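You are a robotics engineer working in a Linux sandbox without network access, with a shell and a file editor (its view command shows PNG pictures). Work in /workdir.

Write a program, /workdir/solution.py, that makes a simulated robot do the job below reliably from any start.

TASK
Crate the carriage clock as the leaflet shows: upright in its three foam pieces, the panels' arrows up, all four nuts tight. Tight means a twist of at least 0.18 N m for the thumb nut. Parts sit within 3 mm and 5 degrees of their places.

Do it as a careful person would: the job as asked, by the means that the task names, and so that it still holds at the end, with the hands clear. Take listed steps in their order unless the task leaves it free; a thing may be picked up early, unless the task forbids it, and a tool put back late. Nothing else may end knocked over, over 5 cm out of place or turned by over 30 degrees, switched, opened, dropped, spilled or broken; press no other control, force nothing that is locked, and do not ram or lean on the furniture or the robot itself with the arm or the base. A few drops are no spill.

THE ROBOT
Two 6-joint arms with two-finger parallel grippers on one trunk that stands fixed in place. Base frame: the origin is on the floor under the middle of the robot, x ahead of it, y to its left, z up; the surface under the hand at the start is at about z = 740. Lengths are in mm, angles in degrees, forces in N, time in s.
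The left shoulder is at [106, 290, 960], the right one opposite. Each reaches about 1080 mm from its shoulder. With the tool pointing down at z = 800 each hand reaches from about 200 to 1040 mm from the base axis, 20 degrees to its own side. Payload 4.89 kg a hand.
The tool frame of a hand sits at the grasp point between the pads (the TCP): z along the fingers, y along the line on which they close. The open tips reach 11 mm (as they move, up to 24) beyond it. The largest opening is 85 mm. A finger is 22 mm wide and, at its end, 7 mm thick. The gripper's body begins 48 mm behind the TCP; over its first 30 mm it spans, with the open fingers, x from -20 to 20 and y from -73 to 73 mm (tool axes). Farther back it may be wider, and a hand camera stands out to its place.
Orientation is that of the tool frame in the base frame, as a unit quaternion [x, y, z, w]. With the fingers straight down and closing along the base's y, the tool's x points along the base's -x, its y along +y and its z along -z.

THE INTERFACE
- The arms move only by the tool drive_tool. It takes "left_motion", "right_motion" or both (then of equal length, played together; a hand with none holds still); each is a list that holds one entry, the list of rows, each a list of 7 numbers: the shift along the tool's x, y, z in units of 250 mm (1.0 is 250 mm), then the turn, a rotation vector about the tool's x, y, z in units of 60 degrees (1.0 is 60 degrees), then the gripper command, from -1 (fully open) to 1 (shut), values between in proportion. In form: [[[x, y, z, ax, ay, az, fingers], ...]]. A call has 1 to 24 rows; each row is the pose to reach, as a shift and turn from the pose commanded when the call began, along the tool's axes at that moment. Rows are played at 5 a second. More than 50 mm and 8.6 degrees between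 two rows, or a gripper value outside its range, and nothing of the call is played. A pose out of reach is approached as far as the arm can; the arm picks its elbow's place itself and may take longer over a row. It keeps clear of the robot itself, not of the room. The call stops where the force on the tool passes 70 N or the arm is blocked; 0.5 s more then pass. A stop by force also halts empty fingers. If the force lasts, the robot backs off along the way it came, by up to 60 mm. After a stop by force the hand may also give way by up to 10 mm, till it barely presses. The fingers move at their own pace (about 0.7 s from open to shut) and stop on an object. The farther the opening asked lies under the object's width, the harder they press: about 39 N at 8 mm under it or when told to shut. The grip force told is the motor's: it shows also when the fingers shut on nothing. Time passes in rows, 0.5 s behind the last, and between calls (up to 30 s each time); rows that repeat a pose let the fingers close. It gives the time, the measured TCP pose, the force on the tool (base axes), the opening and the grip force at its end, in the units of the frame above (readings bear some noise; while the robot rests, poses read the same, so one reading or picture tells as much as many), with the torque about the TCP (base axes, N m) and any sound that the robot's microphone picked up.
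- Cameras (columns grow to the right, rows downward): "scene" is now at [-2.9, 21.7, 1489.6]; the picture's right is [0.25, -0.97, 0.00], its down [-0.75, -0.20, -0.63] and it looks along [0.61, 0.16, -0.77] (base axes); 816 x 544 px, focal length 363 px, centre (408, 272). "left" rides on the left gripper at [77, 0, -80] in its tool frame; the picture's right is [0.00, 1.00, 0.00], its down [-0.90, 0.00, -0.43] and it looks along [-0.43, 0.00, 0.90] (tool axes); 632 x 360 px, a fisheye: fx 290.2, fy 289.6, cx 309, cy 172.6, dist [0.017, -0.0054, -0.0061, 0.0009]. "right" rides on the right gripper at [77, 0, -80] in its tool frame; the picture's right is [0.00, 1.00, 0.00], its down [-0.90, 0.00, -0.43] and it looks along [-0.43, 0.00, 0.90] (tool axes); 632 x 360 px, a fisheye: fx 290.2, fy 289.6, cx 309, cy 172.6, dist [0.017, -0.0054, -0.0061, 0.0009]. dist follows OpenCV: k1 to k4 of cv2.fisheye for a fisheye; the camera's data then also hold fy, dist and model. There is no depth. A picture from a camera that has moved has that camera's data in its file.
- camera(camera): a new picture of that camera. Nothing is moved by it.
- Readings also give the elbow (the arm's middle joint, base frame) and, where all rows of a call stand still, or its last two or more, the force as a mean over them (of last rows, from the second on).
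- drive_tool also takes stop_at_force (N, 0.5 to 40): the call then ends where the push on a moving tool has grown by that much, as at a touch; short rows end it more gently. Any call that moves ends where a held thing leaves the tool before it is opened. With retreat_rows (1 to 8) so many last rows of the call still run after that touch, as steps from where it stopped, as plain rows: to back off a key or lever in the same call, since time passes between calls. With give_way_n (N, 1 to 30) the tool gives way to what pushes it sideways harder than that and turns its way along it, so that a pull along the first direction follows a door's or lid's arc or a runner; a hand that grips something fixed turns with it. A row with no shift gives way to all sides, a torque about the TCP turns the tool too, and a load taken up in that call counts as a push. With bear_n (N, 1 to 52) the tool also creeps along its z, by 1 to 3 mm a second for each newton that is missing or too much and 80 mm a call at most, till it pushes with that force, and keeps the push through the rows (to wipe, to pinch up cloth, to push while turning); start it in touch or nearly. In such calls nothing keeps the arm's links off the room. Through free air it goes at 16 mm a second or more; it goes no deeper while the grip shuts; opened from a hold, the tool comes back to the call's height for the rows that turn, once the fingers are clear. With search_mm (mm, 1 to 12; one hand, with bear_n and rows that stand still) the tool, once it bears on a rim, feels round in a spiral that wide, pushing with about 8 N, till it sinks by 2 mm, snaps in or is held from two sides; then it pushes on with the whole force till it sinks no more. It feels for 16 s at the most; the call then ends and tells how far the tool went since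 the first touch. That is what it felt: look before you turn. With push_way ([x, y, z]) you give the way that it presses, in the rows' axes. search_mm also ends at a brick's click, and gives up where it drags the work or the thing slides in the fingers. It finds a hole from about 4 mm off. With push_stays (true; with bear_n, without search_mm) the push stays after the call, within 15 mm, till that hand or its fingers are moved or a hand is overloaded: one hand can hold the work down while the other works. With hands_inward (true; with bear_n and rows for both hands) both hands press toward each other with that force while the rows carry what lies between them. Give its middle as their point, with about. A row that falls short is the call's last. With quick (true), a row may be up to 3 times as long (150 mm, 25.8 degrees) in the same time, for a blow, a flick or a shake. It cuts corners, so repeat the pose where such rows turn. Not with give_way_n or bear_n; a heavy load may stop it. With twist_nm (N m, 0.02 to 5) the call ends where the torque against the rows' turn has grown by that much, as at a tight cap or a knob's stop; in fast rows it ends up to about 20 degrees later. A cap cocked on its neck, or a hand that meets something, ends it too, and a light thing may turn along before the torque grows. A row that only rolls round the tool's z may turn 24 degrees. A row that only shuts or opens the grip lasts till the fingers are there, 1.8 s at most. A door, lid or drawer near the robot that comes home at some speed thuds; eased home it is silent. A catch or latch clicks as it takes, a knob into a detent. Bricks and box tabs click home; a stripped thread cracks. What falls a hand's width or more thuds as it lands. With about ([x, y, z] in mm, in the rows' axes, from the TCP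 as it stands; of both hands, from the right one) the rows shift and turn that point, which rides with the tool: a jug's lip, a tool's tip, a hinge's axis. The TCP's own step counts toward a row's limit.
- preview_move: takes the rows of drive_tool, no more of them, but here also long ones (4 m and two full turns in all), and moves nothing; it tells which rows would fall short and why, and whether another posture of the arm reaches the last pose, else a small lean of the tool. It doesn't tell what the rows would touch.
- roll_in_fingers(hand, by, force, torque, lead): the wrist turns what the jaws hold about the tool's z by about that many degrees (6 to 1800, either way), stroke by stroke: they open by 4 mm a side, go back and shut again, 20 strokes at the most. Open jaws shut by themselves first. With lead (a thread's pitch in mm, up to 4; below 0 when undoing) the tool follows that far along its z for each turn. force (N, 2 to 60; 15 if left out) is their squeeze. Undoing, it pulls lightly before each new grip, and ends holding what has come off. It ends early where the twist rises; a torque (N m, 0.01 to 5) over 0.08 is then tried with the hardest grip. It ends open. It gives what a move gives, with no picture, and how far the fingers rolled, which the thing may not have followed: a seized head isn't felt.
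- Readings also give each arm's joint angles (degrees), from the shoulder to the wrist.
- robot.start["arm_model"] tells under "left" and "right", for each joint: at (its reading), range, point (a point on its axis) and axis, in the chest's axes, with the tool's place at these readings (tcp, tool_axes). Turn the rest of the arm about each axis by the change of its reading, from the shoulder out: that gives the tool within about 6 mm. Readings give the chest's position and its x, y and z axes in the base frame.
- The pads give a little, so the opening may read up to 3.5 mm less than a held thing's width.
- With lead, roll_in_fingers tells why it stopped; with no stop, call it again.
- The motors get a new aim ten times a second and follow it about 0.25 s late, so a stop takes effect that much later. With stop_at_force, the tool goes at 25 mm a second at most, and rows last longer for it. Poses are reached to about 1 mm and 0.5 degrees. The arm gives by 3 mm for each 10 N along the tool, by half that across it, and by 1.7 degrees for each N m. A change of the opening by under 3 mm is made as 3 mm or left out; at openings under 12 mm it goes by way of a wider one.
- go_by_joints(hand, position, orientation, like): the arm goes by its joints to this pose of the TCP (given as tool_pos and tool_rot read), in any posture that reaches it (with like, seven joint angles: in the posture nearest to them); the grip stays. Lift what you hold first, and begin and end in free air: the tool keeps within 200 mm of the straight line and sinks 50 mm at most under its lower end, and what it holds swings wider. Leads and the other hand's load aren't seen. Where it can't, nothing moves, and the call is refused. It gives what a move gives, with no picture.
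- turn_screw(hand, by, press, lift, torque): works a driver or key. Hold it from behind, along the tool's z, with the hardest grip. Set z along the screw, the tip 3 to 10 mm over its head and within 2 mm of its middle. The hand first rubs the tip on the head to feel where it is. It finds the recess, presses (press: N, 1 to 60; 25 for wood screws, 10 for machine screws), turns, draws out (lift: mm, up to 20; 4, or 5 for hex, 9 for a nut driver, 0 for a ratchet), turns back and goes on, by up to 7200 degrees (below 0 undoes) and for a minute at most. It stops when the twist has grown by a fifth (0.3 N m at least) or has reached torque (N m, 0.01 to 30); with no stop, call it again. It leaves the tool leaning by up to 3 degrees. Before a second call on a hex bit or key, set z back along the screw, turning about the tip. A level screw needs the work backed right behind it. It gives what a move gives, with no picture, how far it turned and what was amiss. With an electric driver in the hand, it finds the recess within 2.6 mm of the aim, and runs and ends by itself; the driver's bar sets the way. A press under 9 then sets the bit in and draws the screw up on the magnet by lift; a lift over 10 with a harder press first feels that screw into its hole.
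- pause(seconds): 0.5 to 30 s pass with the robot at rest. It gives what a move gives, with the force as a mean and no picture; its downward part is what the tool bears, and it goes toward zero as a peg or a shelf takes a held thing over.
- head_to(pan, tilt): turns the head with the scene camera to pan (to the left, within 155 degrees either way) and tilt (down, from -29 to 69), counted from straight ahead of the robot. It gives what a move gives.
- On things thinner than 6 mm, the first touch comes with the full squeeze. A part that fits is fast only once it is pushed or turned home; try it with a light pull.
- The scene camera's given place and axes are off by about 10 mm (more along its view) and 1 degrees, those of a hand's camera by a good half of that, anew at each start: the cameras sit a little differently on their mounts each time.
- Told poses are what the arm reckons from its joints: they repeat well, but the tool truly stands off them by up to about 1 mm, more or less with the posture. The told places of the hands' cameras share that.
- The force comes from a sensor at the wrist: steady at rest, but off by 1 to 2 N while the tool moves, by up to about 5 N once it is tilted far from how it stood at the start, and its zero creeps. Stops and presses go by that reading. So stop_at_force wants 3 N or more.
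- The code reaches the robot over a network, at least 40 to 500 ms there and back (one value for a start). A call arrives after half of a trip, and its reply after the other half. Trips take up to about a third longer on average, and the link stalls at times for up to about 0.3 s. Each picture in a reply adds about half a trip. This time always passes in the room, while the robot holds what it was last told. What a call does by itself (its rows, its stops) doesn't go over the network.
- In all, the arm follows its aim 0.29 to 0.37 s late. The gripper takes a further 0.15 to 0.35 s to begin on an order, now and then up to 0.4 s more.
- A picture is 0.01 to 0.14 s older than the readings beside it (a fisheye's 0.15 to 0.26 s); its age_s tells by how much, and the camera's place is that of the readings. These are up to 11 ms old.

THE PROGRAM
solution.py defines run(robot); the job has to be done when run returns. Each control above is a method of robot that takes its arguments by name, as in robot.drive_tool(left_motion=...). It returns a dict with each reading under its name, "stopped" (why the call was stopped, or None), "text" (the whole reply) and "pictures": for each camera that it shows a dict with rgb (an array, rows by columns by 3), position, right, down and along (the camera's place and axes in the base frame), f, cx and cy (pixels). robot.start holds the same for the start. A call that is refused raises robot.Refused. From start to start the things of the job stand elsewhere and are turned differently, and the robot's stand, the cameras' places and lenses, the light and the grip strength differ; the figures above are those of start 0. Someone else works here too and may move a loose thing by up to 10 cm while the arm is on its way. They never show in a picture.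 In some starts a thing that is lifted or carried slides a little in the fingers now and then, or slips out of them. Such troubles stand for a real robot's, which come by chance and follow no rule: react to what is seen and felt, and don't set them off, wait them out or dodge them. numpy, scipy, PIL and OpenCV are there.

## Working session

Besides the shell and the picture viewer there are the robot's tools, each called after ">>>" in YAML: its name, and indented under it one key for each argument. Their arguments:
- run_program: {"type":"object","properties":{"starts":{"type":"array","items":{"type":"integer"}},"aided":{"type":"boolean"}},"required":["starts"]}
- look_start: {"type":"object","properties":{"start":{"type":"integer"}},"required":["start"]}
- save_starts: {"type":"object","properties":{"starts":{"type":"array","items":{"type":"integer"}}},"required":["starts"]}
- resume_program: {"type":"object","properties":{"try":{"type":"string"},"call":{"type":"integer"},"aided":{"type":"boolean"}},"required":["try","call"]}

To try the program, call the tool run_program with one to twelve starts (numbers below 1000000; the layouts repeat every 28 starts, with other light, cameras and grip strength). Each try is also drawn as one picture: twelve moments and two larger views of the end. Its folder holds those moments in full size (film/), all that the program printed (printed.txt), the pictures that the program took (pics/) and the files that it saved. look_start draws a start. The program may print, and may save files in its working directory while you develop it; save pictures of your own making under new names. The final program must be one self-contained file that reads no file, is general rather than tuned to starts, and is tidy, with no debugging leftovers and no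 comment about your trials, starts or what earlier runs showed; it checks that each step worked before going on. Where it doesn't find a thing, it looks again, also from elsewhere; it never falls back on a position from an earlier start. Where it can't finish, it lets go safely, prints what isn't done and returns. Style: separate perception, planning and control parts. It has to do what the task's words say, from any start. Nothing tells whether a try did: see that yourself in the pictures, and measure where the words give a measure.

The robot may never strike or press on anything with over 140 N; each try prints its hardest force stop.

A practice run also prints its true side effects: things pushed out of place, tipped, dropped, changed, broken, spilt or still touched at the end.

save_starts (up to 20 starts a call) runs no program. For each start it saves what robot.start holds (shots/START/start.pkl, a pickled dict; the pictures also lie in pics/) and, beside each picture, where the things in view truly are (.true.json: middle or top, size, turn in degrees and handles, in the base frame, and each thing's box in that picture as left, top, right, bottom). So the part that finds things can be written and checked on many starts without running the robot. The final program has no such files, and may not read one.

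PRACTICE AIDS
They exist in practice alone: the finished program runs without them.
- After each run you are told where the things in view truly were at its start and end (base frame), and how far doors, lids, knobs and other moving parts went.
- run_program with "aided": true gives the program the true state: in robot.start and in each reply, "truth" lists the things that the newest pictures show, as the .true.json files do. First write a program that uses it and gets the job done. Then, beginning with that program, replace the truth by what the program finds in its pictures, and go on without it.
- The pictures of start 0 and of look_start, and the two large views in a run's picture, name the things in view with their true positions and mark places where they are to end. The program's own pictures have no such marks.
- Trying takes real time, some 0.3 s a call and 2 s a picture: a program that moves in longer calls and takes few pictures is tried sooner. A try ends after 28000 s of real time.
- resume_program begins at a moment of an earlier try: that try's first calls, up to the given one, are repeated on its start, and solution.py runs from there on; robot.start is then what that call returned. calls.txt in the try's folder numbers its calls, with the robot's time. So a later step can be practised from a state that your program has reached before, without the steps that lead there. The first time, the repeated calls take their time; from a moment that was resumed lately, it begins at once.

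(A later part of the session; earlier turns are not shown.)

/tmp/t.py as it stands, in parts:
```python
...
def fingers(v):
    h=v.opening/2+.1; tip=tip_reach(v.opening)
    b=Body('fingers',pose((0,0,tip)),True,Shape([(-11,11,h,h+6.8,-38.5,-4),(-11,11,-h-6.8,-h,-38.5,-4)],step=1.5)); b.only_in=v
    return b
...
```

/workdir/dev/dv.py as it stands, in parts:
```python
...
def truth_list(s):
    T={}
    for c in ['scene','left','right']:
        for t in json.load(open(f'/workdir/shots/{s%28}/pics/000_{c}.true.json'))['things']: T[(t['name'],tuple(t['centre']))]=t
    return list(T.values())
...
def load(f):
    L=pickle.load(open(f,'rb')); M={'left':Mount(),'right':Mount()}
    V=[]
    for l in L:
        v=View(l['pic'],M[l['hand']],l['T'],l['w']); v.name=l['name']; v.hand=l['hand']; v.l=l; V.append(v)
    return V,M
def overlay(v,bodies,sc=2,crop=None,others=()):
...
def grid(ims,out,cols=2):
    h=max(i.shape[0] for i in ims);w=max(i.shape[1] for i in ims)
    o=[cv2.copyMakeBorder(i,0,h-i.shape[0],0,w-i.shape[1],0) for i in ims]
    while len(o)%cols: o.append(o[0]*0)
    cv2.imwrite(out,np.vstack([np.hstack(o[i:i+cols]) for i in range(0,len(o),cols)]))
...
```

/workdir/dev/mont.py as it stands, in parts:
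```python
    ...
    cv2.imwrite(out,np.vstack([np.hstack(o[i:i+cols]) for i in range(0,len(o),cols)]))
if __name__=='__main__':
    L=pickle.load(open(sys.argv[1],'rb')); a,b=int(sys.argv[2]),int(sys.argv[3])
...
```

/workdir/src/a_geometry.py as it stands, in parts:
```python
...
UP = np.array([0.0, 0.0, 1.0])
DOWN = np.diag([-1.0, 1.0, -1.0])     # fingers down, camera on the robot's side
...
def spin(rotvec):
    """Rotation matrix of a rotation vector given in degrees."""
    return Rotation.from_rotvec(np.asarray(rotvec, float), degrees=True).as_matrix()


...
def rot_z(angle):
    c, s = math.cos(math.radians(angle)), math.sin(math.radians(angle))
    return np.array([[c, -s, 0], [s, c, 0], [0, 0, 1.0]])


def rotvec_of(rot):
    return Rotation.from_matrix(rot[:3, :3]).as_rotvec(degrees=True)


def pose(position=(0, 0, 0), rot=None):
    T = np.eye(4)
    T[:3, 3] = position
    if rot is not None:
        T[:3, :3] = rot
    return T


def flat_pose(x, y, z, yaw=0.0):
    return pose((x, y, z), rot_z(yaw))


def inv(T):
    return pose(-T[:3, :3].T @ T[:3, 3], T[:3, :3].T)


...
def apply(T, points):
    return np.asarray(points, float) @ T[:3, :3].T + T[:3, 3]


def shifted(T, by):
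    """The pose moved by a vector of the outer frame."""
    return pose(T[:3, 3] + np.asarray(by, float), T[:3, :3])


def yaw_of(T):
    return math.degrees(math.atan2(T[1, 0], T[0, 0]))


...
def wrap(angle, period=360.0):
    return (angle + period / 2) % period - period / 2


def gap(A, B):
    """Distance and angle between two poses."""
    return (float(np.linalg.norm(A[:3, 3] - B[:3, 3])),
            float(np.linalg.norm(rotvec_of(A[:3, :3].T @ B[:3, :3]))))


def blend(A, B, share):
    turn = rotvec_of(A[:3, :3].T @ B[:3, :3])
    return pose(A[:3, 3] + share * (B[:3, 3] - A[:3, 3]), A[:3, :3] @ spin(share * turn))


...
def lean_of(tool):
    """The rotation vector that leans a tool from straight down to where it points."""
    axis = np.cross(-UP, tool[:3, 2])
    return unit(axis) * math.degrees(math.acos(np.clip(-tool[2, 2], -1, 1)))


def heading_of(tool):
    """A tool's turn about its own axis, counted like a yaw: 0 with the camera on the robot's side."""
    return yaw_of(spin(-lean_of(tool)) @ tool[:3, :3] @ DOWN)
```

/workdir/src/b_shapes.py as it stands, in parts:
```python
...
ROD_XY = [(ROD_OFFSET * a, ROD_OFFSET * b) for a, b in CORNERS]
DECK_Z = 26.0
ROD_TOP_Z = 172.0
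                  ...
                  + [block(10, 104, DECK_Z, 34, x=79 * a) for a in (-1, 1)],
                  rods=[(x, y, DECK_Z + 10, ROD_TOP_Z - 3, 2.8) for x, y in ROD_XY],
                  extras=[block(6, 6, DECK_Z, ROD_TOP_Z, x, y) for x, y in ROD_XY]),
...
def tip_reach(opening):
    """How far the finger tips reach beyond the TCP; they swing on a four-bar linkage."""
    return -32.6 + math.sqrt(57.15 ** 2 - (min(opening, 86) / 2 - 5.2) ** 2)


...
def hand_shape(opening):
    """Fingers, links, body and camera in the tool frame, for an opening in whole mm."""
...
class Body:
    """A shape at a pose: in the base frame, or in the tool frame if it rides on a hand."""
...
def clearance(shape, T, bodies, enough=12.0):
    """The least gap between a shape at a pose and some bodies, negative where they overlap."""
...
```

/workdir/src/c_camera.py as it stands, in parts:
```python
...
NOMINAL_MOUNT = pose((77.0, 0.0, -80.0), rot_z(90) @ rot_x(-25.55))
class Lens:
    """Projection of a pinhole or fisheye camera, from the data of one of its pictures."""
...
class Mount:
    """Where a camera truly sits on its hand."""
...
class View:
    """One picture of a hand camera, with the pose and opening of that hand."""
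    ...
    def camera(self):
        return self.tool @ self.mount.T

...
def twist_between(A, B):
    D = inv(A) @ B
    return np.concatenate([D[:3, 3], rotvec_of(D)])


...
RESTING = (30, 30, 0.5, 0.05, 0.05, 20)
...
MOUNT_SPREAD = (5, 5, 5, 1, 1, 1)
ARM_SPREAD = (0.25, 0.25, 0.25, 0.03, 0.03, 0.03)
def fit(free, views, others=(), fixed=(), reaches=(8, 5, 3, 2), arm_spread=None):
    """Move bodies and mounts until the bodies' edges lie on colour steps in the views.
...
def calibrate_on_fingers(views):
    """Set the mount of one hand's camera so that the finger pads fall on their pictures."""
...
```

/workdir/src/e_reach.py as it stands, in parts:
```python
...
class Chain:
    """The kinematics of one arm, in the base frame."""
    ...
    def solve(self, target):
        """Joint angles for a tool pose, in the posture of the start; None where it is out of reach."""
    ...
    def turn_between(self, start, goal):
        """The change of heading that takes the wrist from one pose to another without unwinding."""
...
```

```bash
cd /workdir
python - <<'E'
p='src/a_geometry.py'; s=open(p).read()
s+='''

def tool_pose(position, heading=0.0, lean=(0.0, 0.0, 0.0)):
    return pose(position, spin(lean) @ rot_z(heading) @ DOWN)


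def backed(tool, distance):
    """A tool pose drawn back along the fingers."""
    return tool @ pose((0.0, 0.0, -distance))
'''
open(p,'w').write(s)
p='src/b_shapes.py'; s=open(p).read()
s=s.replace('''                  rods=[(x, y, DECK_Z + 10, ROD_TOP_Z - 3, 2.8) for x, y in ROD_XY],''','''                  rings=[(x, y, ROD_TOP_Z, 2.8) for x, y in ROD_XY],
                  rods=[(x, y, DECK_Z + 10, ROD_TOP_Z - 3, 2.8) for x, y in ROD_XY],''')
open(p,'w').write(s)
E
cat > src/h_control.py <<'E'
from g_routes import *


# ======================================================================
# Control: the arms
# ======================================================================

class Link:
    """The robot's calls, and its newest readings."""

    def __init__(self, robot):
        self.robot = robot
        self.readings = dict(robot.start)

    def call(self, name, **arguments):
        reply = getattr(self.robot, name)(**arguments)
        self.readings.update(reply)
        return reply

    def drive(self, paths, **options):
        """Play a list of tool poses for one arm or each of both; tells why it stopped early, if it did."""
        count = max(map(len, paths.values()))
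        calls = -(-count // 20)
        for part in np.array_split(np.arange(count), calls):
            motions = {f"{arm.side}_motion": [arm.rows([path[min(k, len(path) - 1)] for k in part])]
                       for arm, path in paths.items()}
            stopped = self.call("drive_tool", **motions, **options)["stopped"]
            if stopped:
                return stopped
        return None


class Arm:
    """One arm with its gripper and camera."""

    def __init__(self, link, side):
        self.link, self.side = link, side
        start = link.readings
        self.chain = Chain(start["arm_model"][side], pose(start["chest position"], np.transpose(start["chest axes"])))
        self.mount = Mount()
        self.grip = -1.0
        self.load = None

    def reading(self, name):
        return self.link.readings[f"{self.side}_{name}"]

    @property
    def tool(self):
        return pose(self.reading("tool_pos"), Rotation.from_quat(self.reading("tool_rot")).as_matrix())

    @property
    def opening(self):
        return float(self.reading("grip_width"))

    def rows(self, path):
        steps = inv(self.tool) @ np.array(path)
        return [[*map(float, step[:3, 3] / 250), *map(float, rotvec_of(step) / 60), self.grip] for step in steps]

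    def path_to(self, *waypoints, step=45.0):
        path, start = [], self.tool
        for goal in waypoints:
            path += leg(start, goal, self.chain.turn_between(start, goal), step)
            start = goal
        return path

    def move(self, *waypoints, step=45.0, **options):
        return self.link.drive({self: self.path_to(*waypoints, step=step)}, **options)

    def settle(self, goal):
        """Move to a pose in free air, and take out what the move leaves over."""
        for _ in range(3):
            distance, angle = gap(self.tool, goal)
            if (distance < 0.25 and angle < 0.12) or self.move(goal):
                return

    def touch(self, goal, force=4.0, step=5.0):
        """Move in a straight line until the goal or a touch."""
        start = self.tool
        count = max(1, math.ceil(gap(start, goal)[0] / step))
        return self.link.drive({self: [blend(start, goal, k / count) for k in range(1, count + 1)]}, stop_at_force=force)

    def ask_opening(self, opening):
        """Set the opening that the fingers take with the next move."""
        self.grip = float(np.clip(1 - 2 * opening / 85.0, -1, 1))

    def set_opening(self, opening):
        self.ask_opening(opening)
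        self.link.drive({self: [self.tool] * 2})

    def look(self):
        picture = self.link.call("camera", camera=self.side)["pictures"][self.side]
        return View(picture, self.mount, self.tool, self.opening)
E
cat > src/g_routes.py <<'E'
from e_reach import *


def leg(start, goal, turn, step):
    """Tool poses along a straight line, eased at both ends, with the heading changing by the given turn."""
    heading, lean, swing = heading_of(start), lean_of(start), lean_of(goal) - lean_of(start)
    way = goal[:3, 3] - start[:3, 3]
    rows = max(np.linalg.norm(way) / step, (abs(turn) + np.linalg.norm(swing)) / 7.5)
    speeds = np.ones(max(1, math.ceil(rows)))
    if rows > 0.3:
        speeds = np.concatenate([[0.4], speeds, [0.4, 0.1]])
    return [tool_pose(start[:3, 3] + share * way, heading + share * turn, lean + share * swing)
            for share in np.cumsum(speeds) / speeds.sum()]
E
cat > dev/build.py <<'E'
"""build.py [--final] [extra.py ...]: concatenate src modules (+ dev extras) into solution.py"""
import sys,glob,re,os
final='--final' in sys.argv
extras=[a for a in sys.argv[1:] if not a.startswith('--')]
out=[]
for f in sorted(glob.glob('/workdir/src/[a-z]_*.py'))+extras:
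    s=open(f).read()
    s=re.sub(r'^from (?:[a-z]_\w+) import \*\n+','',s,flags=re.M)
    if final: s=''.join(l for l in s.splitlines(True) if not l.rstrip().endswith('# dev'))
    out.append(s.strip('\n')+'\n')
open('/workdir/solution.py','w').write('\n\n'.join(out))
compile(open('/workdir/solution.py').read(),'solution.py','exec')
print('built',sum(o.count('\n') for o in out),'lines')
E
cat > dev/exp1.py <<'E'
import pickle, time, json, os
np.set_printoptions(suppress=True,precision=2,linewidth=170)
KIND={'crate base':'base','foam cradle':'cradle','foam collar':'collar','foam pad':'pad','carriage clock':'clock','corner post':'post','side panel':'panel','crate top':'top','clamp bar':'bar'}
LOG=open('log.txt','w')
def note(*a): print(*a,file=LOG,flush=True)
class Rec:
    def __init__(s,robot): s.robot=robot; s.start=robot.start; s.n=0; s.Refused=robot.Refused
    def __getattr__(s,name):
        def f(**kw):
            r=getattr(s.robot,name)(**kw); s.n+=1
            if name!='camera':
                h='left' if 'left_motion' in kw or kw.get('hand')=='left' else 'right'
                note('   #%d'%s.n,name[:5],h[0],{k:v for k,v in kw.items() if 'motion' not in k and k!='hand'} or '',len(kw.get(h+'_motion',[[]])[0]),'t',r['t'],r[h+'_tool_pos'],'F',r[h+'_force'],'M',r[h+'_ft_torque'],'w',r[h+'_grip_width'],r[h+'_finger_force'],r['stopped'] or '', {k:v for k,v in r.items() if not k.startswith(('left','right','chest','head')) and k not in('t','text','stopped','pictures','truth')} or '')
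            return r
        return f
NV=[0]
def dump(view,bodies,name):
    NV[0]+=1
    pickle.dump((view.rgb,view.lens.__dict__,view.mount.T,view.tool,view.opening,[(b.kind,b.T,b.on_hand) for b in bodies]),open('v%03d_%s.pkl'%(NV[0],name),'wb'))
    note('  view',NV[0],name)
def in_hand_cov(held,spread):
    A=inv(held.T); Ad=np.zeros((6,6)); R=A[:3,:3]; p=A[:3,3]
    Ad[:3,:3]=R; Ad[3:,3:]=R; Ad[:3,3:]=np.radians(np.array([[0,-p[2],p[1]],[p[2],0,-p[0]],[-p[1],p[0],0]])@R)
    return Ad@np.diag(np.square(spread))@Ad.T
GR={'cradle':(0,-44.25,37.5,34,18),'collar':(0,-44.25,37.5,54,12),'clock':(0,0,47,67,30),'post':(0,0,30,55,19),'panel':(0,0,6,109,19),'pad':(0,0,33,20,17),'top':(0,0,18,20,12.5),'bar':(0,0,24,12,10.5),'nut':(0,0,28,14,12)}
def run(robot):
    rec=Rec(robot); link=Link(rec); L,R=Arm(link,'left'),Arm(link,'right')
    B=[]
    for t in robot.start['truth']:
        k=KIND[t['name']]; c=t['centre']; B.append(Body(k,flat_pose(c[0],c[1],c[2] if k=='post' else t['foot_top_z'][0],t['yaw'])))
    base=[b for b in B if b.kind=='base'][0]
    base.T=base.T@flat_pose(0,0,0,wrap(-90-yaw_of(base.T))-wrap(-90-yaw_of(base.T),90))
    park={L:tool_pose((400,650,1080)),R:tool_pose((450,-480,1080))}
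    V={L:[],R:[]}
    for (x,yl,yr,hl,hr) in [(480,560,60,0,0),(620,330,-170,30,-30),(480,140,-360,-30,30)]:
        link.drive({L:L.path_to(tool_pose((x,yl,1050),hl)),R:R.path_to(tool_pose((x,yr,1050),hr))})
        for a in V: V[a].append(a.look())
    for a in V:
        pads=calibrate_on_fingers(V[a])
        fit({a.mount:MOUNT_SPREAD,**{b:RESTING for b in B if b.kind!='panel'}},V[a],others=B,fixed=pads,arm_spread=ARM_SPREAD)
        note(a.side,twist_between(NOMINAL_MOUNT,a.mount.T))
    fit({b:(5,5,.5,3,.3,5) for b in B if b.kind=='panel'},V[R],others=B)
    placed=[]
    def travel(a,goal,z=1040):
        T=a.tool
        z=max(z,T[2,3],goal[2,3])
        r=a.move(shifted(T,UP*(z-T[2,3])),shifted(goal,UP*(z-goal[2,3])),goal)
        a.settle(goal)
    def job(a,part,slot,sym,entry,gyaws,z=1040):
        k=part.kind; x,y,w,top,depth=GR[k]
        best=None
        for gy in gyaws:
            G=flat_pose(0,0,0,gy)@tool_pose((x,y,top-depth+tip_reach(w)))
            for sy in range(0,360,sym):
                S=slot@flat_pose(0,0,0,sy); P=part.T@G; Q=base.T@S@G
                if any(a.chain.solve(shifted(t,UP*u)) is None for t,u in((P,0),(P,100),(Q,0),(Q,entry+15))): continue
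                c=abs(heading_of(P))+2*abs(heading_of(Q))-30*clearance(hand_shape(round(w+14)),P,[b for b in B if b is not part])-30*clearance(hand_shape(round(w+8)),Q,[b for b in B if b is not part])
                if best is None or c<best[0]: best=(c,G,S,gy,sy)
        if best is None: note('no plan',k); return False
        c,G,S,gy,sy=best
        note('==',k,a.side,'call',rec.n,c,gy,sy,heading_of(part.T@G),heading_of(base.T@S@G))
        a.ask_opening(w+14)
        for up in (depth+50,depth+8):
            goal=shifted(part.T@G,UP*up)
            travel(a,goal,z) if up>depth+20 else a.settle(goal)
            v=a.look(); T0=part.T.copy()
            fit({part:RESTING if k!='panel' else (3,3,.5,2,.3,3)},[v],others=B); dump(v,[part],k+'_pick')
            note('  part',twist_between(T0,part.T),round(part.support,2))
        a.settle(shifted(part.T@G,UP*up))
        a.touch(part.T@G)
        a.set_opening(0)
        a.move(shifted(a.tool,UP*30),step=12)
        held=Body(k,inv(G),True); B.remove(part)
        v=a.look(); T0=held.T.copy(); fit({held:in_hand_cov(held,(2,.4,2,.5,3,.7))},[v],others=B); dump(v,[held],k+'_held')
        note('  held',twist_between(pose(),held.T@inv(T0)),round(held.support,2))
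        def aim():
            T=base.T@S
            if k=='panel':
                ps=sorted([p for p in placed if p.kind=='post'],key=lambda p:np.linalg.norm(p.centre-T[:3,3]))[:2]
                tops=[apply(p.T,(0,0,55)) for p in ps]
                note('  posts',[apply(inv(T),t) for t in tops],[round(wrap(yaw_of(inv(T)@p.T),90),1) for p in ps])
                m=apply(inv(T),np.mean(tops,0)); T=T@pose((m[0],m[1],0))
            return T@inv(held.T)
        travel(a,shifted(aim(),UP*(entry+25)),z)
        for up in (5,5):
            v=a.look(); T0=held.T.copy(); B0=base.T.copy()
            fit({held:in_hand_cov(held,(2,.4,2,.5,3,.7)),base:(2,2,.5,.1,.1,1),**{p:(1.5,1.5,.5,.3,.3,2) for p in placed}},[v],others=B); dump(v,[held,base]+placed,k+'_over')
            note('  held',twist_between(pose(),held.T@inv(T0)),round(held.support,2),'base',twist_between(B0,base.T),round(base.support,2))
            a.settle(shifted(aim(),UP*(entry+up)))
        goal=aim()
        r=a.touch(shifted(goal,UP*(entry-8)),4,2.5)
        if not r: r=a.touch(shifted(goal,UP*4),6) if entry>14 else None
        if not r: r=a.touch(shifted(goal,UP*-1.5),4,1.5)
        note('  above seat',(a.tool-goal)[:3,3],r)
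        if (a.tool-goal)[2,3]>6:
            v=a.look(); dump(v,[held,base]+placed,k+'_stuck')
            rr=link.drive({a:[a.tool]*2},bear_n=10,search_mm=3); note(link.readings['text'][-600:])
            r=a.touch(goal,6); note('  above seat',(a.tool-goal)[:3,3],r)
        a.set_opening(w+8)
        a.move(shifted(a.tool,UP*max(60,975-a.tool[2,3])),step=20)
        part.T=base.T@S; B.append(part); placed.append(part)
        v=a.look(); fit({base:(2,2,.5,.1,.1,1),**{p:(1.5,1.5,.5,.3,.3,2) for p in placed[:-1]},part:(3,3,2,1,1,3)},[v],others=B); dump(v,[base]+placed,k+'_done')
        note('  result',twist_between(base.T@S,part.T),round(part.support,2))
        pickle.dump((rec.n,[(b.kind,b.T,b in placed) for b in B],L.mount.T,R.mount.T),open('state_%02d.pkl'%len(placed),'wb'))
        return True
    def of(k): return [b for b in B if b.kind==k and b not in placed]
    def use(a):
        o=R if a is L else L
        o.ask_opening(85); travel(o,park[o])
    use(L)
    job(L,of('cradle')[0],flat_pose(0,0,26),90,146,(0,90,180,270))
    job(L,of('clock')[0],flat_pose(0,0,38),360,22,(0,90,180,270))
    job(L,of('collar')[0],flat_pose(0,0,60),90,112,(0,90,180,270))
    use(R)
    for i,(x,y) in enumerate(ROD_XY): job(R,of('post')[0],flat_pose(x,y,81,90*i),360,146,(0,90,180,270),1055)
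    for x,y,yw in [(0,68,0),(-68,0,90),(68,0,90),(0,-68,0)]: job(R,of('panel')[0],flat_pose(x,y,26,yw),180,110,(0,180),1055)
    use(L)
    job(L,of('pad')[0],flat_pose(0,0,114),180,58,(90,270))
    use(R)
    job(R,of('top')[0],flat_pose(0,0,136),180,36,(0,180),1020)
    for y in (68,-68): job(R,of('bar')[0],flat_pose(0,y,142),180,30,(0,180),1000)
E
dev/py dev/build.py dev/exp1.py; for s in 9 12 24 22 20; do dev/py -c "
from dv import *
print($s,[(t['name'].split()[1],t['centre'][:2],t['yaw'],t['tilt']) for t in truth_list($s) if t['name'].split()[1] in('post','top')])"; done
```

```text
built 949 lines
9 [('post', [639.0, -220.0], -9.0, 0), ('post', [404.0, -51.0], 153.0, 0), ('post', [503.0, -121.0], -50.0, 0), ('post', [500.0, -29.0], 106.0, 0), ('top', [761.0, -280.0], -3.0, 0)]
12 [('post', [471.0, -136.0], -86.0, 0), ('post', [476.0, -203.0], 4.0, 0), ('post', [544.0, -199.0], 94.0, 0), ('post', [535.0, -75.0], -72.0, 0), ('top', [743.0, -315.0], -90.0, 0)]
24 [('post', [534.0, -269.0], -56.0, 0), ('post', [476.0, -263.0], 15.0, 0), ('post', [399.0, -269.0], 90.0, 0), ('post', [528.0, -185.0], 176.0, 0), ('top', [739.0, -377.0], -87.0, 0)]
22 [('post', [389.0, -108.0], -85.0, 0), ('post', [363.0, -41.0], -175.0, 0), ('post', [451.0, -235.0], -48.0, 0), ('post', [649.0, -204.0], 103.0, 0), ('top', [638.0, -335.0], -86.0, 0)]
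20 [('post', [484.0, -18.0], 66.0, 0), ('post', [500.0, -170.0], 19.0, 0), ('post', [483.0, -125.0], -148.0, 0), ('post', [566.0, -126.0], 144.0, 0), ('top', [739.0, -286.0], -89.0, 0)]
```

>>> run_program:
  starts: [9,12]
  aided: true

```text
start 9: the program ran to its end; ended at 925 s after 581 calls; force stops 2, the hardest at 87 N; side effects: none; picture: runs/006_start9/film.png
truly, at the start (base frame, mm): crate base middle [575.0, 95.0, 826.0], turned -90.0 degrees; foam cradle middle [499.0, 301.0, 757.0], turned -168.0 degrees; foam collar middle [772.0, 497.0, 767.0], turned 70.0 degrees; foam pad middle [495.0, 519.0, 750.0], turned 176.0 degrees; carriage clock middle [633.0, 288.0, 778.0], turned 122.0 degrees; corner post middle [639.0, -220.0, 795.0], turned -9.0 degrees; side panel middle [450.0, -319.0, 800.0], turned -85.0 degrees; corner post middle [404.0, -51.0, 795.0], turned 153.0 degrees; side panel middle [489.0, -316.0, 800.0], turned -85.0 degrees; corner post middle [503.0, -121.0, 803.0], turned -50.0 degrees; side panel middle [529.0, -313.0, 800.0], turned -85.0 degrees; corner post middle [500.0, -29.0, 795.0], turned 106.0 degrees; side panel middle [569.0, -310.0, 800.0], turned -85.0 degrees; crate top middle [761.0, -280.0, 750.0], turned -3.0 degrees; clamp bar middle [591.0, -93.0, 746.0], turned -88.0 degrees; clamp bar middle [638.0, -90.0, 746.0], turned -90.0 degrees
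truly, at the end (base frame, mm): crate base middle [572.0, 90.0, 826.0], turned -81.0 degrees; foam cradle middle [574.0, 97.0, 782.0], turned -168.0 degrees; foam collar middle [581.0, 84.0, 857.0], turned 105.0 degrees; foam pad middle [595.0, 247.0, 821.0], turned -101.0 degrees; carriage clock middle [574.0, 98.0, 815.0], turned -76.0 degrees; corner post middle [494.0, 147.0, 821.0], turned -74.0 degrees; side panel middle [697.0, 119.0, 802.0], turned -82.0 degrees; corner post middle [514.0, 11.0, 821.0], turned -75.0 degrees; side panel middle [581.0, 230.0, 743.0], turned 9.0 degrees; corner post middle [649.0, 31.0, 908.0], turned -52.0 degrees; side panel middle [583.0, 62.0, 881.0], turned -31.0 degrees; side panel middle [511.0, 234.0, 749.0], turned -154.0 degrees; crate top middle [532.0, 270.0, 762.0], turned -88.0 degrees; clamp bar middle [635.0, 108.0, 941.0], turned 96.0 degrees; clamp bar middle [504.0, 80.0, 906.0], turned 99.0 degrees; thumb nut middle [436.0, 174.0, 747.0], turned -120.0 degrees

start 12: the program ran to its end; ended at 971 s after 577 calls; force stops 0; side effects: cr panel3 on the floor; picture: runs/006_start12/film.png
truly, at the start (base frame, mm): crate base middle [625.0, 45.0, 826.0], turned -90.0 degrees; foam cradle middle [550.0, 251.0, 757.0], turned -93.0 degrees; foam collar middle [775.0, 464.0, 767.0], turned -5.0 degrees; foam pad middle [552.0, 413.0, 750.0], turned -98.0 degrees; carriage clock middle [668.0, 267.0, 778.0], turned 160.0 degrees; corner post middle [471.0, -136.0, 803.0], turned -86.0 degrees; side panel middle [496.0, -352.0, 800.0], turned -88.0 degrees; corner post middle [476.0, -203.0, 803.0], turned 4.0 degrees; side panel middle [536.0, -350.0, 800.0], turned -88.0 degrees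; corner post middle [544.0, -199.0, 803.0], turned 94.0 degrees; side panel middle [576.0, -349.0, 800.0], turned -88.0 degrees; corner post middle [535.0, -75.0, 795.0], turned -72.0 degrees; side panel middle [616.0, -348.0, 800.0], turned -88.0 degrees; crate top middle [743.0, -315.0, 750.0], turned -90.0 degrees; clamp bar middle [612.0, -151.0, 746.0], turned -90.0 degrees; clamp bar middle [688.0, -140.0, 746.0], turned -90.0 degrees
truly, at the end (base frame, mm): crate base middle [641.0, 37.0, 826.0], turned -82.0 degrees; foam cradle middle [645.0, 36.0, 783.0], turned -82.0 degrees; foam collar middle [643.0, 35.0, 827.0], turned 8.0 degrees; foam pad middle [642.0, 39.0, 870.0], turned -82.0 degrees; carriage clock middle [709.0, 328.0, 778.0], turned 161.0 degrees; corner post middle [563.0, 95.0, 821.0], turned -75.0 degrees; side panel middle [710.0, 48.0, 820.0], turned 98.0 degrees; corner post middle [584.0, -41.0, 821.0], turned 0.0 degrees; side panel middle [632.0, 105.0, 820.0], turned 7.0 degrees; corner post middle [718.0, -22.0, 855.0], turned 94.0 degrees; side panel middle [643.0, 30.0, 857.0], turned 0.0 degrees; corner post middle [700.0, 114.0, 855.0], turned -172.0 degrees; side panel middle [590.0, 799.0, 3.0], turned 156.0 degrees; crate top middle [645.0, 37.0, 922.0], turned 90.0 degrees; clamp bar middle [707.0, 45.0, 924.0], turned -90.0 degrees; clamp bar middle [564.0, 46.0, 924.0], turned -90.0 degrees
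```

```bash
cd /workdir
head -95 runs/006_start9/log.txt | cut -c1-210
```

```text
   #1 drive l  13 t 3.4 [480.0, 560.0, 1049.9] F [0.8, -0.3, 0.1] M [0.03, 0.11, 0.01] w 85.2 0.1  
   #4 drive l  9 t 6.2 [619.6, 329.5, 1049.9] F [0.2, -0.2, 0.5] M [0.01, 0.01, 0.0] w 85.2 0.0  
   #7 drive l  12 t 9.7 [479.3, 140.3, 1050.7] F [0.7, 0.2, -0.1] M [-0.05, 0.08, 0.01] w 85.2 0.1  
left [-2.94  0.58 -3.81  0.11  0.05 -0.12]
right [-6.    0.41 10.84  0.13  0.2  -0.04]
   #10 drive r  13 t 15.7 [450.1, -479.7, 1080.2] F [0.0, 0.0, 0.2] M [0.01, 0.0, 0.0] w 85.2 0.1  
   #11 drive r  1 t 16.7 [450.6, -480.7, 1080.4] F [0.0, 0.4, 0.1] M [-0.07, 0.01, 0.0] w 85.2 0.0  
   #12 drive r  1 t 17.7 [449.2, -479.9, 1080.2] F [-0.1, -0.1, 0.5] M [0.01, -0.02, 0.0] w 85.2 0.0  
   #13 drive r  1 t 18.6 [450.1, -479.5, 1080.4] F [-0.4, 0.3, 0.1] M [-0.05, -0.04, -0.01] w 85.2 0.0  
== cradle left call 13 -520.2690899984067 180 270 12.083748923511385 0.07358053904162347
   #14 drive l  18 t 23.9 [509.3, 258.5, 845.9] F [0.4, 0.2, 0.3] M [-0.05, 0.04, 0.0] w 51.2 0.1  
   #15 drive l  1 t 24.8 [507.4, 259.7, 846.3] F [0.1, -0.1, 0.1] M [0.0, 0.0, 0.0] w 51.2 0.0  
   #16 drive l  1 t 25.8 [507.5, 259.6, 846.2] F [0.2, -0.1, 0.0] M [-0.01, 0.02, 0.0] w 51.2 0.1  
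   #17 drive l  1 t 26.8 [507.6, 259.7, 844.9] F [0.2, -0.5, 0.2] M [0.05, 0.01, -0.01] w 51.2 0.0  
  view 1 cradle_pick
  part [-0.5   2.42  0.86 -0.01 -0.03 -0.03] 0.79
   #19 drive l  4 t 28.6 [509.4, 256.7, 805.2] F [0.6, 0.3, 0.0] M [-0.08, 0.08, 0.01] w 51.2 0.1  
   #20 drive l  1 t 29.5 [508.7, 257.4, 805.2] F [0.3, 0.1, 0.5] M [-0.04, 0.06, -0.01] w 51.2 0.0  
   #21 drive l  1 t 30.5 [508.9, 257.2, 804.5] F [0.0, -0.2, 0.8] M [0.0, -0.01, -0.01] w 51.2 0.1  
  view 2 cradle_pick
  part [-0.06  0.12  0.63 -0.01 -0.03 -0.04] 0.77
   #23 drive l  1 t 31.6 [507.9, 257.3, 805.2] F [-0.1, 0.1, 0.2] M [-0.03, -0.01, 0.0] w 51.2 0.0  
   #24 drive l  1 t 32.6 [508.8, 257.3, 805.3] F [0.0, 0.3, -0.2] M [-0.06, 0.02, 0.0] w 51.2 0.0  
   #25 drive l  1 t 33.6 [508.9, 257.3, 805.3] F [-0.1, 0.4, -0.2] M [-0.08, -0.01, 0.0] w 51.2 0.0  
   #26 drive l {'stop_at_force': 4.0} 6 t 35.5 [509.0, 257.4, 780.5] F [-0.1, 0.1, 0.3] M [-0.06, 0.0, 0.01] w 51.2 0.0  
   #27 drive l  2 t 37.8 [508.7, 257.4, 781.8] F [-1.6, -0.3, 4.5] M [-0.01, -0.15, -0.01] w 21.6 36.7  
   #28 drive l  6 t 39.7 [508.9, 257.0, 810.3] F [0.2, -0.1, -0.4] M [-0.02, 0.01, -0.01] w 21.6 36.2  
  view 3 cradle_held
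  held [ 0.63  2.3  -1.63 -0.81 -0.39  0.32] 0.24
   #30 drive l  11 t 42.9 [524.1, 207.0, 1039.7] F [0.2, 0.6, -0.2] M [-0.12, 0.02, -0.02] w 21.6 36.9  
   #31 drive l  11 t 45.9 [575.5, 49.4, 974.0] F [0.3, 0.3, 0.2] M [-0.07, 0.05, 0.0] w 21.6 36.9  
   #32 drive l  1 t 46.9 [575.4, 49.4, 974.1] F [0.3, 0.4, 0.3] M [-0.08, 0.04, 0.01] w 21.6 36.8  
   #33 drive l  1 t 47.8 [574.4, 49.1, 975.1] F [0.2, 0.2, 0.2] M [-0.07, 0.02, -0.01] w 21.6 36.6  
   #34 drive l  1 t 48.8 [575.7, 49.7, 974.0] F [0.8, -0.2, 0.1] M [-0.01, 0.09, 0.0] w 21.6 37.0  
  view 4 cradle_over
  held [ 0.02  0.57  0.01 -0.29 -0.33 -0.23] 0.31 base [-0.09  0.95  0.38  0.11 -0.04 -0.12] 0.79
   #36 drive l  4 t 50.6 [575.8, 48.9, 955.1] F [0.5, -0.1, 0.2] M [-0.03, 0.08, 0.01] w 21.6 36.7  
   #37 drive l  1 t 51.7 [575.5, 48.9, 953.9] F [0.6, 0.2, 0.3] M [-0.05, 0.09, 0.0] w 21.6 36.6  
   #38 drive l  1 t 52.8 [575.7, 48.8, 955.0] F [0.3, -0.1, 0.1] M [-0.03, 0.06, -0.01] w 21.6 37.4  
  view 5 cradle_over
  held [ 0.03  0.07 -0.2   0.18 -0.06 -0.04] 0.3 base [ 0.86 -0.57  0.29 -0.07 -0.02  0.19] 0.81
   #40 drive l  1 t 53.9 [576.1, 47.8, 955.0] F [0.2, 0.2, -0.4] M [-0.06, 0.03, -0.01] w 21.6 36.5  
   #41 drive l  1 t 54.9 [575.1, 47.8, 954.9] F [0.3, -0.2, -0.2] M [0.03, 0.03, 0.01] w 21.6 36.9  
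   #42 drive l  1 t 55.9 [575.7, 48.3, 954.7] F [0.3, 0.0, 0.2] M [-0.01, 0.05, 0.0] w 21.6 36.7  
   #43 drive l {'stop_at_force': 4} 6 t 57.8 [575.6, 48.1, 942.1] F [0.5, -0.1, -0.5] M [-0.01, 0.05, 0.02] w 21.6 36.0  
   #44 drive l {'stop_at_force': 6} 14 t 61.6 [575.7, 48.0, 872.7] F [0.1, -0.3, 0.2] M [0.02, 0.0, 0.01] w 21.6 36.8  
   #45 drive l {'stop_at_force': 6} 13 t 65.2 [575.3, 48.0, 808.4] F [-0.9, -0.2, 3.4] M [0.24, -0.07, 0.09] w 21.6 36.7  
   #46 drive l {'stop_at_force': 4} 5 t 66.3 [575.2, 47.9, 808.0] F [0.4, -0.5, 0.4] M [0.07, 0.03, 0.0] w 21.6 36.4 stopped in row 3 (left hand): the force on the tool changed by as much as was asked; the comm
  above seat [-0.34 -0.07  4.17] stopped in row 3 (left hand): the force on the tool changed by as much as was asked; the commanded pose now lies on the row's line, as far along as the tool got
   #47 drive l  2 t 68.0 [575.3, 48.1, 808.1] F [0.4, -0.5, 0.2] M [0.05, 0.03, 0.01] w 45.2 0.1  
   #48 drive l  12 t 71.2 [574.8, 48.1, 974.7] F [0.9, -0.5, -0.4] M [0.07, 0.14, 0.0] w 45.6 0.0  
  view 6 cradle_done
  result [-0.03  3.28 -1.1  -0.01 -0.29  0.03] 0.72
== clock left call 49 -571.0072081241772 90 0 -148.6773223533014 -0.15773476126071975
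   #50 drive l  18 t 75.9 [607.4, 184.9, 1040.5] F [0.4, -0.6, 0.3] M [0.08, 0.06, -0.01] w 61.6 0.0  
   #51 drive l  18 t 80.3 [633.7, 290.2, 879.2] F [0.5, -0.1, 0.3] M [-0.01, 0.05, 0.0] w 61.2 0.0  
   #52 drive l  1 t 81.2 [633.7, 290.3, 879.3] F [0.3, -0.1, 0.4] M [-0.01, 0.02, 0.01] w 61.2 0.0  
   #53 drive l  1 t 82.2 [633.7, 290.3, 879.3] F [0.5, 0.2, 0.2] M [-0.05, 0.06, 0.0] w 61.2 0.2  
   #54 drive l  1 t 83.2 [632.8, 289.9, 879.5] F [0.5, -0.1, 0.1] M [0.01, 0.06, -0.02] w 61.6 0.1  
  view 7 clock_pick
  part [-1.4   1.49  0.1   0.01 -0.    0.78] 0.8
   #56 drive l  4 t 85.2 [633.0, 288.7, 837.6] F [0.6, -0.2, 0.1] M [0.01, 0.07, 0.01] w 61.2 0.0  
   #57 drive l  1 t 86.1 [632.9, 288.7, 837.8] F [0.9, -0.1, 0.0] M [0.0, 0.11, 0.01] w 61.2 0.0  
   #58 drive l  1 t 87.1 [633.3, 287.8, 837.5] F [0.8, -0.3, 0.5] M [0.03, 0.11, -0.01] w 61.6 0.0  
  view 8 clock_pick
  part [-0.16 -0.11 -0.01  0.02 -0.01  0.16] 0.71
   #60 drive l  1 t 88.4 [632.1, 288.0, 836.6] F [0.5, -0.2, 0.2] M [0.01, 0.08, 0.01] w 61.2 0.0  
   #61 drive l  1 t 89.3 [633.1, 288.2, 837.9] F [0.0, 0.3, 0.3] M [-0.07, 0.0, -0.01] w 61.6 0.0  
   #62 drive l  1 t 90.3 [633.0, 288.4, 836.7] F [0.3, 0.0, 0.7] M [0.0, 0.02, -0.01] w 61.2 0.1  
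   #63 drive l {'stop_at_force': 4.0} 8 t 92.7 [633.7, 288.3, 800.1] F [1.0, 0.4, 0.1] M [-0.06, 0.14, -0.01] w 61.2 0.1  
   #64 drive l  2 t 95.1 [633.7, 288.3, 800.0] F [0.0, 0.4, 0.9] M [-0.11, 0.06, 0.0] w 48.0 36.3  
   #65 drive l  6 t 97.1 [633.1, 288.3, 829.3] F [0.8, 0.2, -3.7] M [-0.02, 0.09, -0.01] w 48.0 36.4  
  view 9 clock_held
  held [-1.93 -0.5   2.56  0.22 -0.67 -0.07] 0.62
   #67 drive l  19 t 101.9 [604.5, 192.5, 1040.6] F [0.8, 0.6, -3.3] M [-0.09, 0.1, -0.01] w 48.0 36.2  
   #68 drive l  19 t 106.5 [572.0, 95.2, 886.8] F [0.5, 0.5, -2.5] M [-0.1, 0.07, 0.0] w 48.0 36.6  
   #69 drive l  1 t 107.5 [573.1, 95.8, 886.8] F [0.2, 0.3, -3.1] M [-0.07, 0.02, -0.01] w 48.0 36.3  
   #70 drive l  1 t 108.5 [573.1, 95.9, 886.7] F [0.3, 0.5, -2.8] M [-0.07, 0.04, -0.01] w 48.0 36.1  
   #71 drive l  1 t 109.4 [572.2, 95.6, 885.9] F [0.6, 0.2, -3.2] M [-0.04, 0.11, 0.0] w 48.0 36.2  
  view 10 clock_over
  held [ 0.19  0.33 -0.01 -0.26  0.19  0.51] 0.54 base [-0.02  0.15  0.15 -0.11 -0.03  0.06] 0.72
   #73 drive l  4 t 111.3 [573.2, 95.1, 866.9] F [0.6, -0.7, -3.3] M [0.06, 0.1, 0.0] w 48.0 37.0  
   #74 drive l  1 t 112.2 [573.3, 95.3, 867.0] F [0.1, -0.1, -3.0] M [-0.01, 0.01, 0.0] w 48.0 36.9  
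   #75 drive l  1 t 113.2 [573.3, 95.3, 865.8] F [0.0, -0.7, -3.0] M [0.08, 0.01, 0.01] w 48.0 36.7  
  view 11 clock_over
  held [ 0.21  0.3  -0.22 -0.64 -0.18 -0.29] 0.5 base [ 0.06 -0.07 -0.18  0.   -0.02  0.04] 0.75
   #77 drive l  1 t 114.4 [573.2, 95.3, 867.0] F [0.7, -0.3, -3.3] M [0.04, 0.12, -0.02] w 48.0 36.3  
   #78 drive l  1 t 115.3 [573.7, 94.8, 865.9] F [0.4, -0.2, -2.8] M [0.03, 0.08, -0.01] w 48.0 36.1  
   #79 drive l  1 t 116.3 [573.7, 94.9, 866.0] F [0.2, -0.2, -3.0] M [0.03, 0.04, 0.0] w 48.0 36.3  
   #80 drive l {'stop_at_force': 4} 6 t 118.3 [573.2, 94.8, 853.3] F [0.5, 0.1, -3.0] M [-0.03, 0.06, 0.0] w 48.0 36.4  
   #81 drive l {'stop_at_force': 6} 3 t 119.7 [573.4, 95.0, 843.3] F [0.8, 0.1, -2.9] M [-0.02, 0.1, 0.02] w 48.0 36.0  
   #82 drive l {'stop_at_force': 4} 4 t 121.2 [573.7, 95.0, 838.3] F [0.3, 0.6, -1.9] M [-0.06, 0.01, 0.02] w 48.0 36.9  
  above seat [ 0.32 -0.01 -0.94] None
   #83 drive l  2 t 123.0 [573.5, 95.1, 837.6] F [0.4, -0.1, 0.1] M [0.0, 0.03, -0.02] w 55.6 0.0  
   #84 drive l  10 t 125.7 [573.2, 95.0, 974.9] F [0.1, -0.2, -0.6] M [0.01, 0.02, -0.02] w 55.6 0.1  
```

View /workdir/runs/006_start9/film.png

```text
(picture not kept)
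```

```bash
cd /workdir; cat > dev/show.py <<'E'
"""show.py RUNDIR n1 n2 ... [-s scale] [-c cols] [-r raw]: overlay dumps into /tmp/a.png"""
from dv import *
def load_dump(f):
    rgb,lens,mT,tool,w,bs=pickle.load(open(f,'rb'))
    v=View.__new__(View); v.rgb=rgb; v.lens=Lens.__new__(Lens); v.lens.__dict__=lens; v.mount=Mount(); v.mount.T=mT; v.tool=tool; v.opening=w; v.name=f.split('/')[-1][:-4]
    return v,[Body(k,T,oh) for k,T,oh in bs if k in SHAPES]
def get(d,n): return load_dump(glob.glob(f'/workdir/runs/{d}/v{int(n):03d}_*.pkl')[0])
if __name__=='__main__':
    a=sys.argv[1:]; o={'-s':'1.5','-c':'2','-r':'0','-x':''}
    for k in o:
        if k in a: i=a.index(k); o[k]=a[i+1]; del a[i:i+2]
    ims=[];d=None
    for n in a:
        if '_' in n: d=n; continue
        v,B=get(d,n); ims.append(overlay(v,B if o['-r']=='0' else [],float(o['-s']),eval(o['-x']) if o['-x'] else None))
    grid(ims,'/tmp/a.png',int(o['-c']))
E
grep -v '^   #' runs/006_start9/log.txt | sed -n 28,46p | cut -c1-200;  grep -A60 '== collar' runs/006_start9/log.txt | grep '#' | tail -26 | head -22| cut -c1-190; dev/py dev/show.py 006_start9 2 3 5 6 15 17 -s 1.4
```

```text
  above seat [ 0.32 -0.01 -0.94] None
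  view 12 clock_done
  result [-0.64 -0.92 -2.87 -1.64  1.23  0.25] 0.63
== collar left call 85 -299.6871946232601 270 180 -19.71848131248324 -0.09874847592628934
  view 13 collar_pick
  part [-2.1  -1.08  0.24  0.   -0.   -0.47] 0.86
  view 14 collar_pick
  part [-0.31 -0.07  0.28  0.01 -0.    0.02] 0.82
  view 15 collar_held
  held [-0.3  -0.32  1.1   0.91  0.15  0.12] 0.26
  view 16 collar_over
  held [-0.39 -0.08 -0.01  0.11  0.29 -0.26] 0.27 base [-0.5  -0.15  0.33 -0.04 -0.01  0.02] 0.69
  view 17 collar_over
  held [ 0.02 -0.43 -0.09 -0.15 -0.04 -0.08] 0.27 base [ 0.06  0.58  0.34  0.05 -0.02  0.28] 0.78
  above seat [-0.18  0.02 50.23] stopped in row 3 (left hand): the force on the tool changed by as much as was asked; the commanded pose now lies on the row's line, as far along as the tool got
  view 18 collar_stuck
ean force: [-0.36, 0.23, 0.19]
right_ft_torque: [-0.03, -0.04, 0.0]
right_grip_width: 85.2
   #94 drive l  1 t 139.2 [758.1, 454.9, 825.1] F [0.3, -0.1, 0.3] M [0.0, 0.02, -0.01] w 51.6 0.0  
   #96 drive l  1 t 140.3 [757.2, 455.9, 826.0] F [0.8, 0.3, -0.5] M [-0.05, 0.07, -0.02] w 51.6 0.1  
   #97 drive l  1 t 141.3 [757.2, 454.8, 826.0] F [0.6, 0.1, 0.1] M [-0.03, 0.07, -0.03] w 51.6 0.0  
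   #98 drive l  1 t 142.3 [757.5, 454.9, 825.1] F [0.3, 0.2, 0.1] M [-0.05, 0.04, -0.03] w 51.6 0.1  
   #99 drive l {'stop_at_force': 4.0} 4 t 143.8 [757.2, 455.5, 805.4] F [0.6, 0.4, 0.1] M [-0.06, 0.06, -0.02] w 51.6 0.1  
   #100 drive l  2 t 146.3 [757.3, 455.5, 806.5] F [0.7, -0.4, 2.0] M [-0.08, -0.14, -0.02] w 22.0 30.2  
   #101 drive l  6 t 148.3 [756.9, 455.2, 835.3] F [0.8, 0.1, -0.5] M [-0.06, 0.13, -0.02] w 22.0 30.0  
   #103 drive l  13 t 151.9 [684.3, 291.4, 1040.0] F [1.0, -0.1, -0.4] M [-0.01, 0.15, -0.01] w 22.0 31.1  
   #104 drive l  12 t 155.0 [573.2, 51.3, 1004.0] F [0.4, 0.2, -0.1] M [-0.06, 0.05, 0.0] w 22.0 30.2  
   #105 drive l  1 t 156.0 [574.6, 51.4, 1002.5] F [0.8, 0.1, -0.1] M [-0.06, 0.1, -0.01] w 22.0 29.9  
   #106 drive l  1 t 157.0 [574.5, 50.4, 1002.7] F [0.0, 0.3, 0.0] M [-0.07, -0.01, 0.0] w 22.0 30.1  
   #107 drive l  1 t 158.0 [573.4, 51.4, 1003.5] F [0.6, -0.4, -0.6] M [0.04, 0.08, -0.01] w 22.0 30.5  
   #109 drive l  4 t 159.7 [573.6, 51.1, 982.9] F [0.4, -0.3, -0.2] M [0.01, 0.03, 0.0] w 22.0 30.7  
   #110 drive l  1 t 160.7 [573.4, 52.0, 983.6] F [0.1, -0.3, -0.3] M [0.02, 0.0, -0.02] w 22.0 30.1  
   #111 drive l  1 t 161.7 [574.6, 51.4, 983.4] F [0.5, 0.0, -0.2] M [-0.04, 0.04, -0.04] w 22.0 30.4  
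   #113 drive l  1 t 162.9 [573.8, 52.0, 983.5] F [0.3, 0.0, 0.0] M [-0.03, 0.03, -0.02] w 22.0 30.8  
   #114 drive l  1 t 163.9 [574.6, 52.3, 983.3] F [0.5, -0.2, -0.5] M [0.0, 0.06, -0.03] w 22.0 30.4  
   #115 drive l  1 t 164.9 [574.4, 52.3, 983.1] F [0.1, -0.1, -0.4] M [-0.02, 0.0, -0.01] w 22.0 30.4  
   #116 drive l {'stop_at_force': 4} 6 t 166.8 [573.8, 51.4, 971.2] F [0.5, -0.3, 0.0] M [-0.02, 0.05, -0.01] w 22.0 29.9  
   #117 drive l {'stop_at_force': 6} 11 t 169.8 [574.6, 51.2, 918.5] F [0.0, 0.2, 0.1] M [-0.04, -0.02, 0.01] w 22.0 30.8  
   #118 drive l {'stop_at_force': 6} 10 t 171.0 [574.2, 52.0, 916.8] F [0.5, 0.3, 0.3] M [-0.09, 0.07, -0.02] w 22.4 30.0 stopped in row 3 (left hand): the force on the tool changed by as mu
   #120 drive l {'bear_n': 10, 'search_mm': 3} 2 t 174.7 [574.9, 49.3, 911.4] F [-0.1, -0.7, 3.5] M [0.14, 0.12, 0.0] w 22.4 30.7 stopped in row 2 (left hand): it sank and bears again, or is
```

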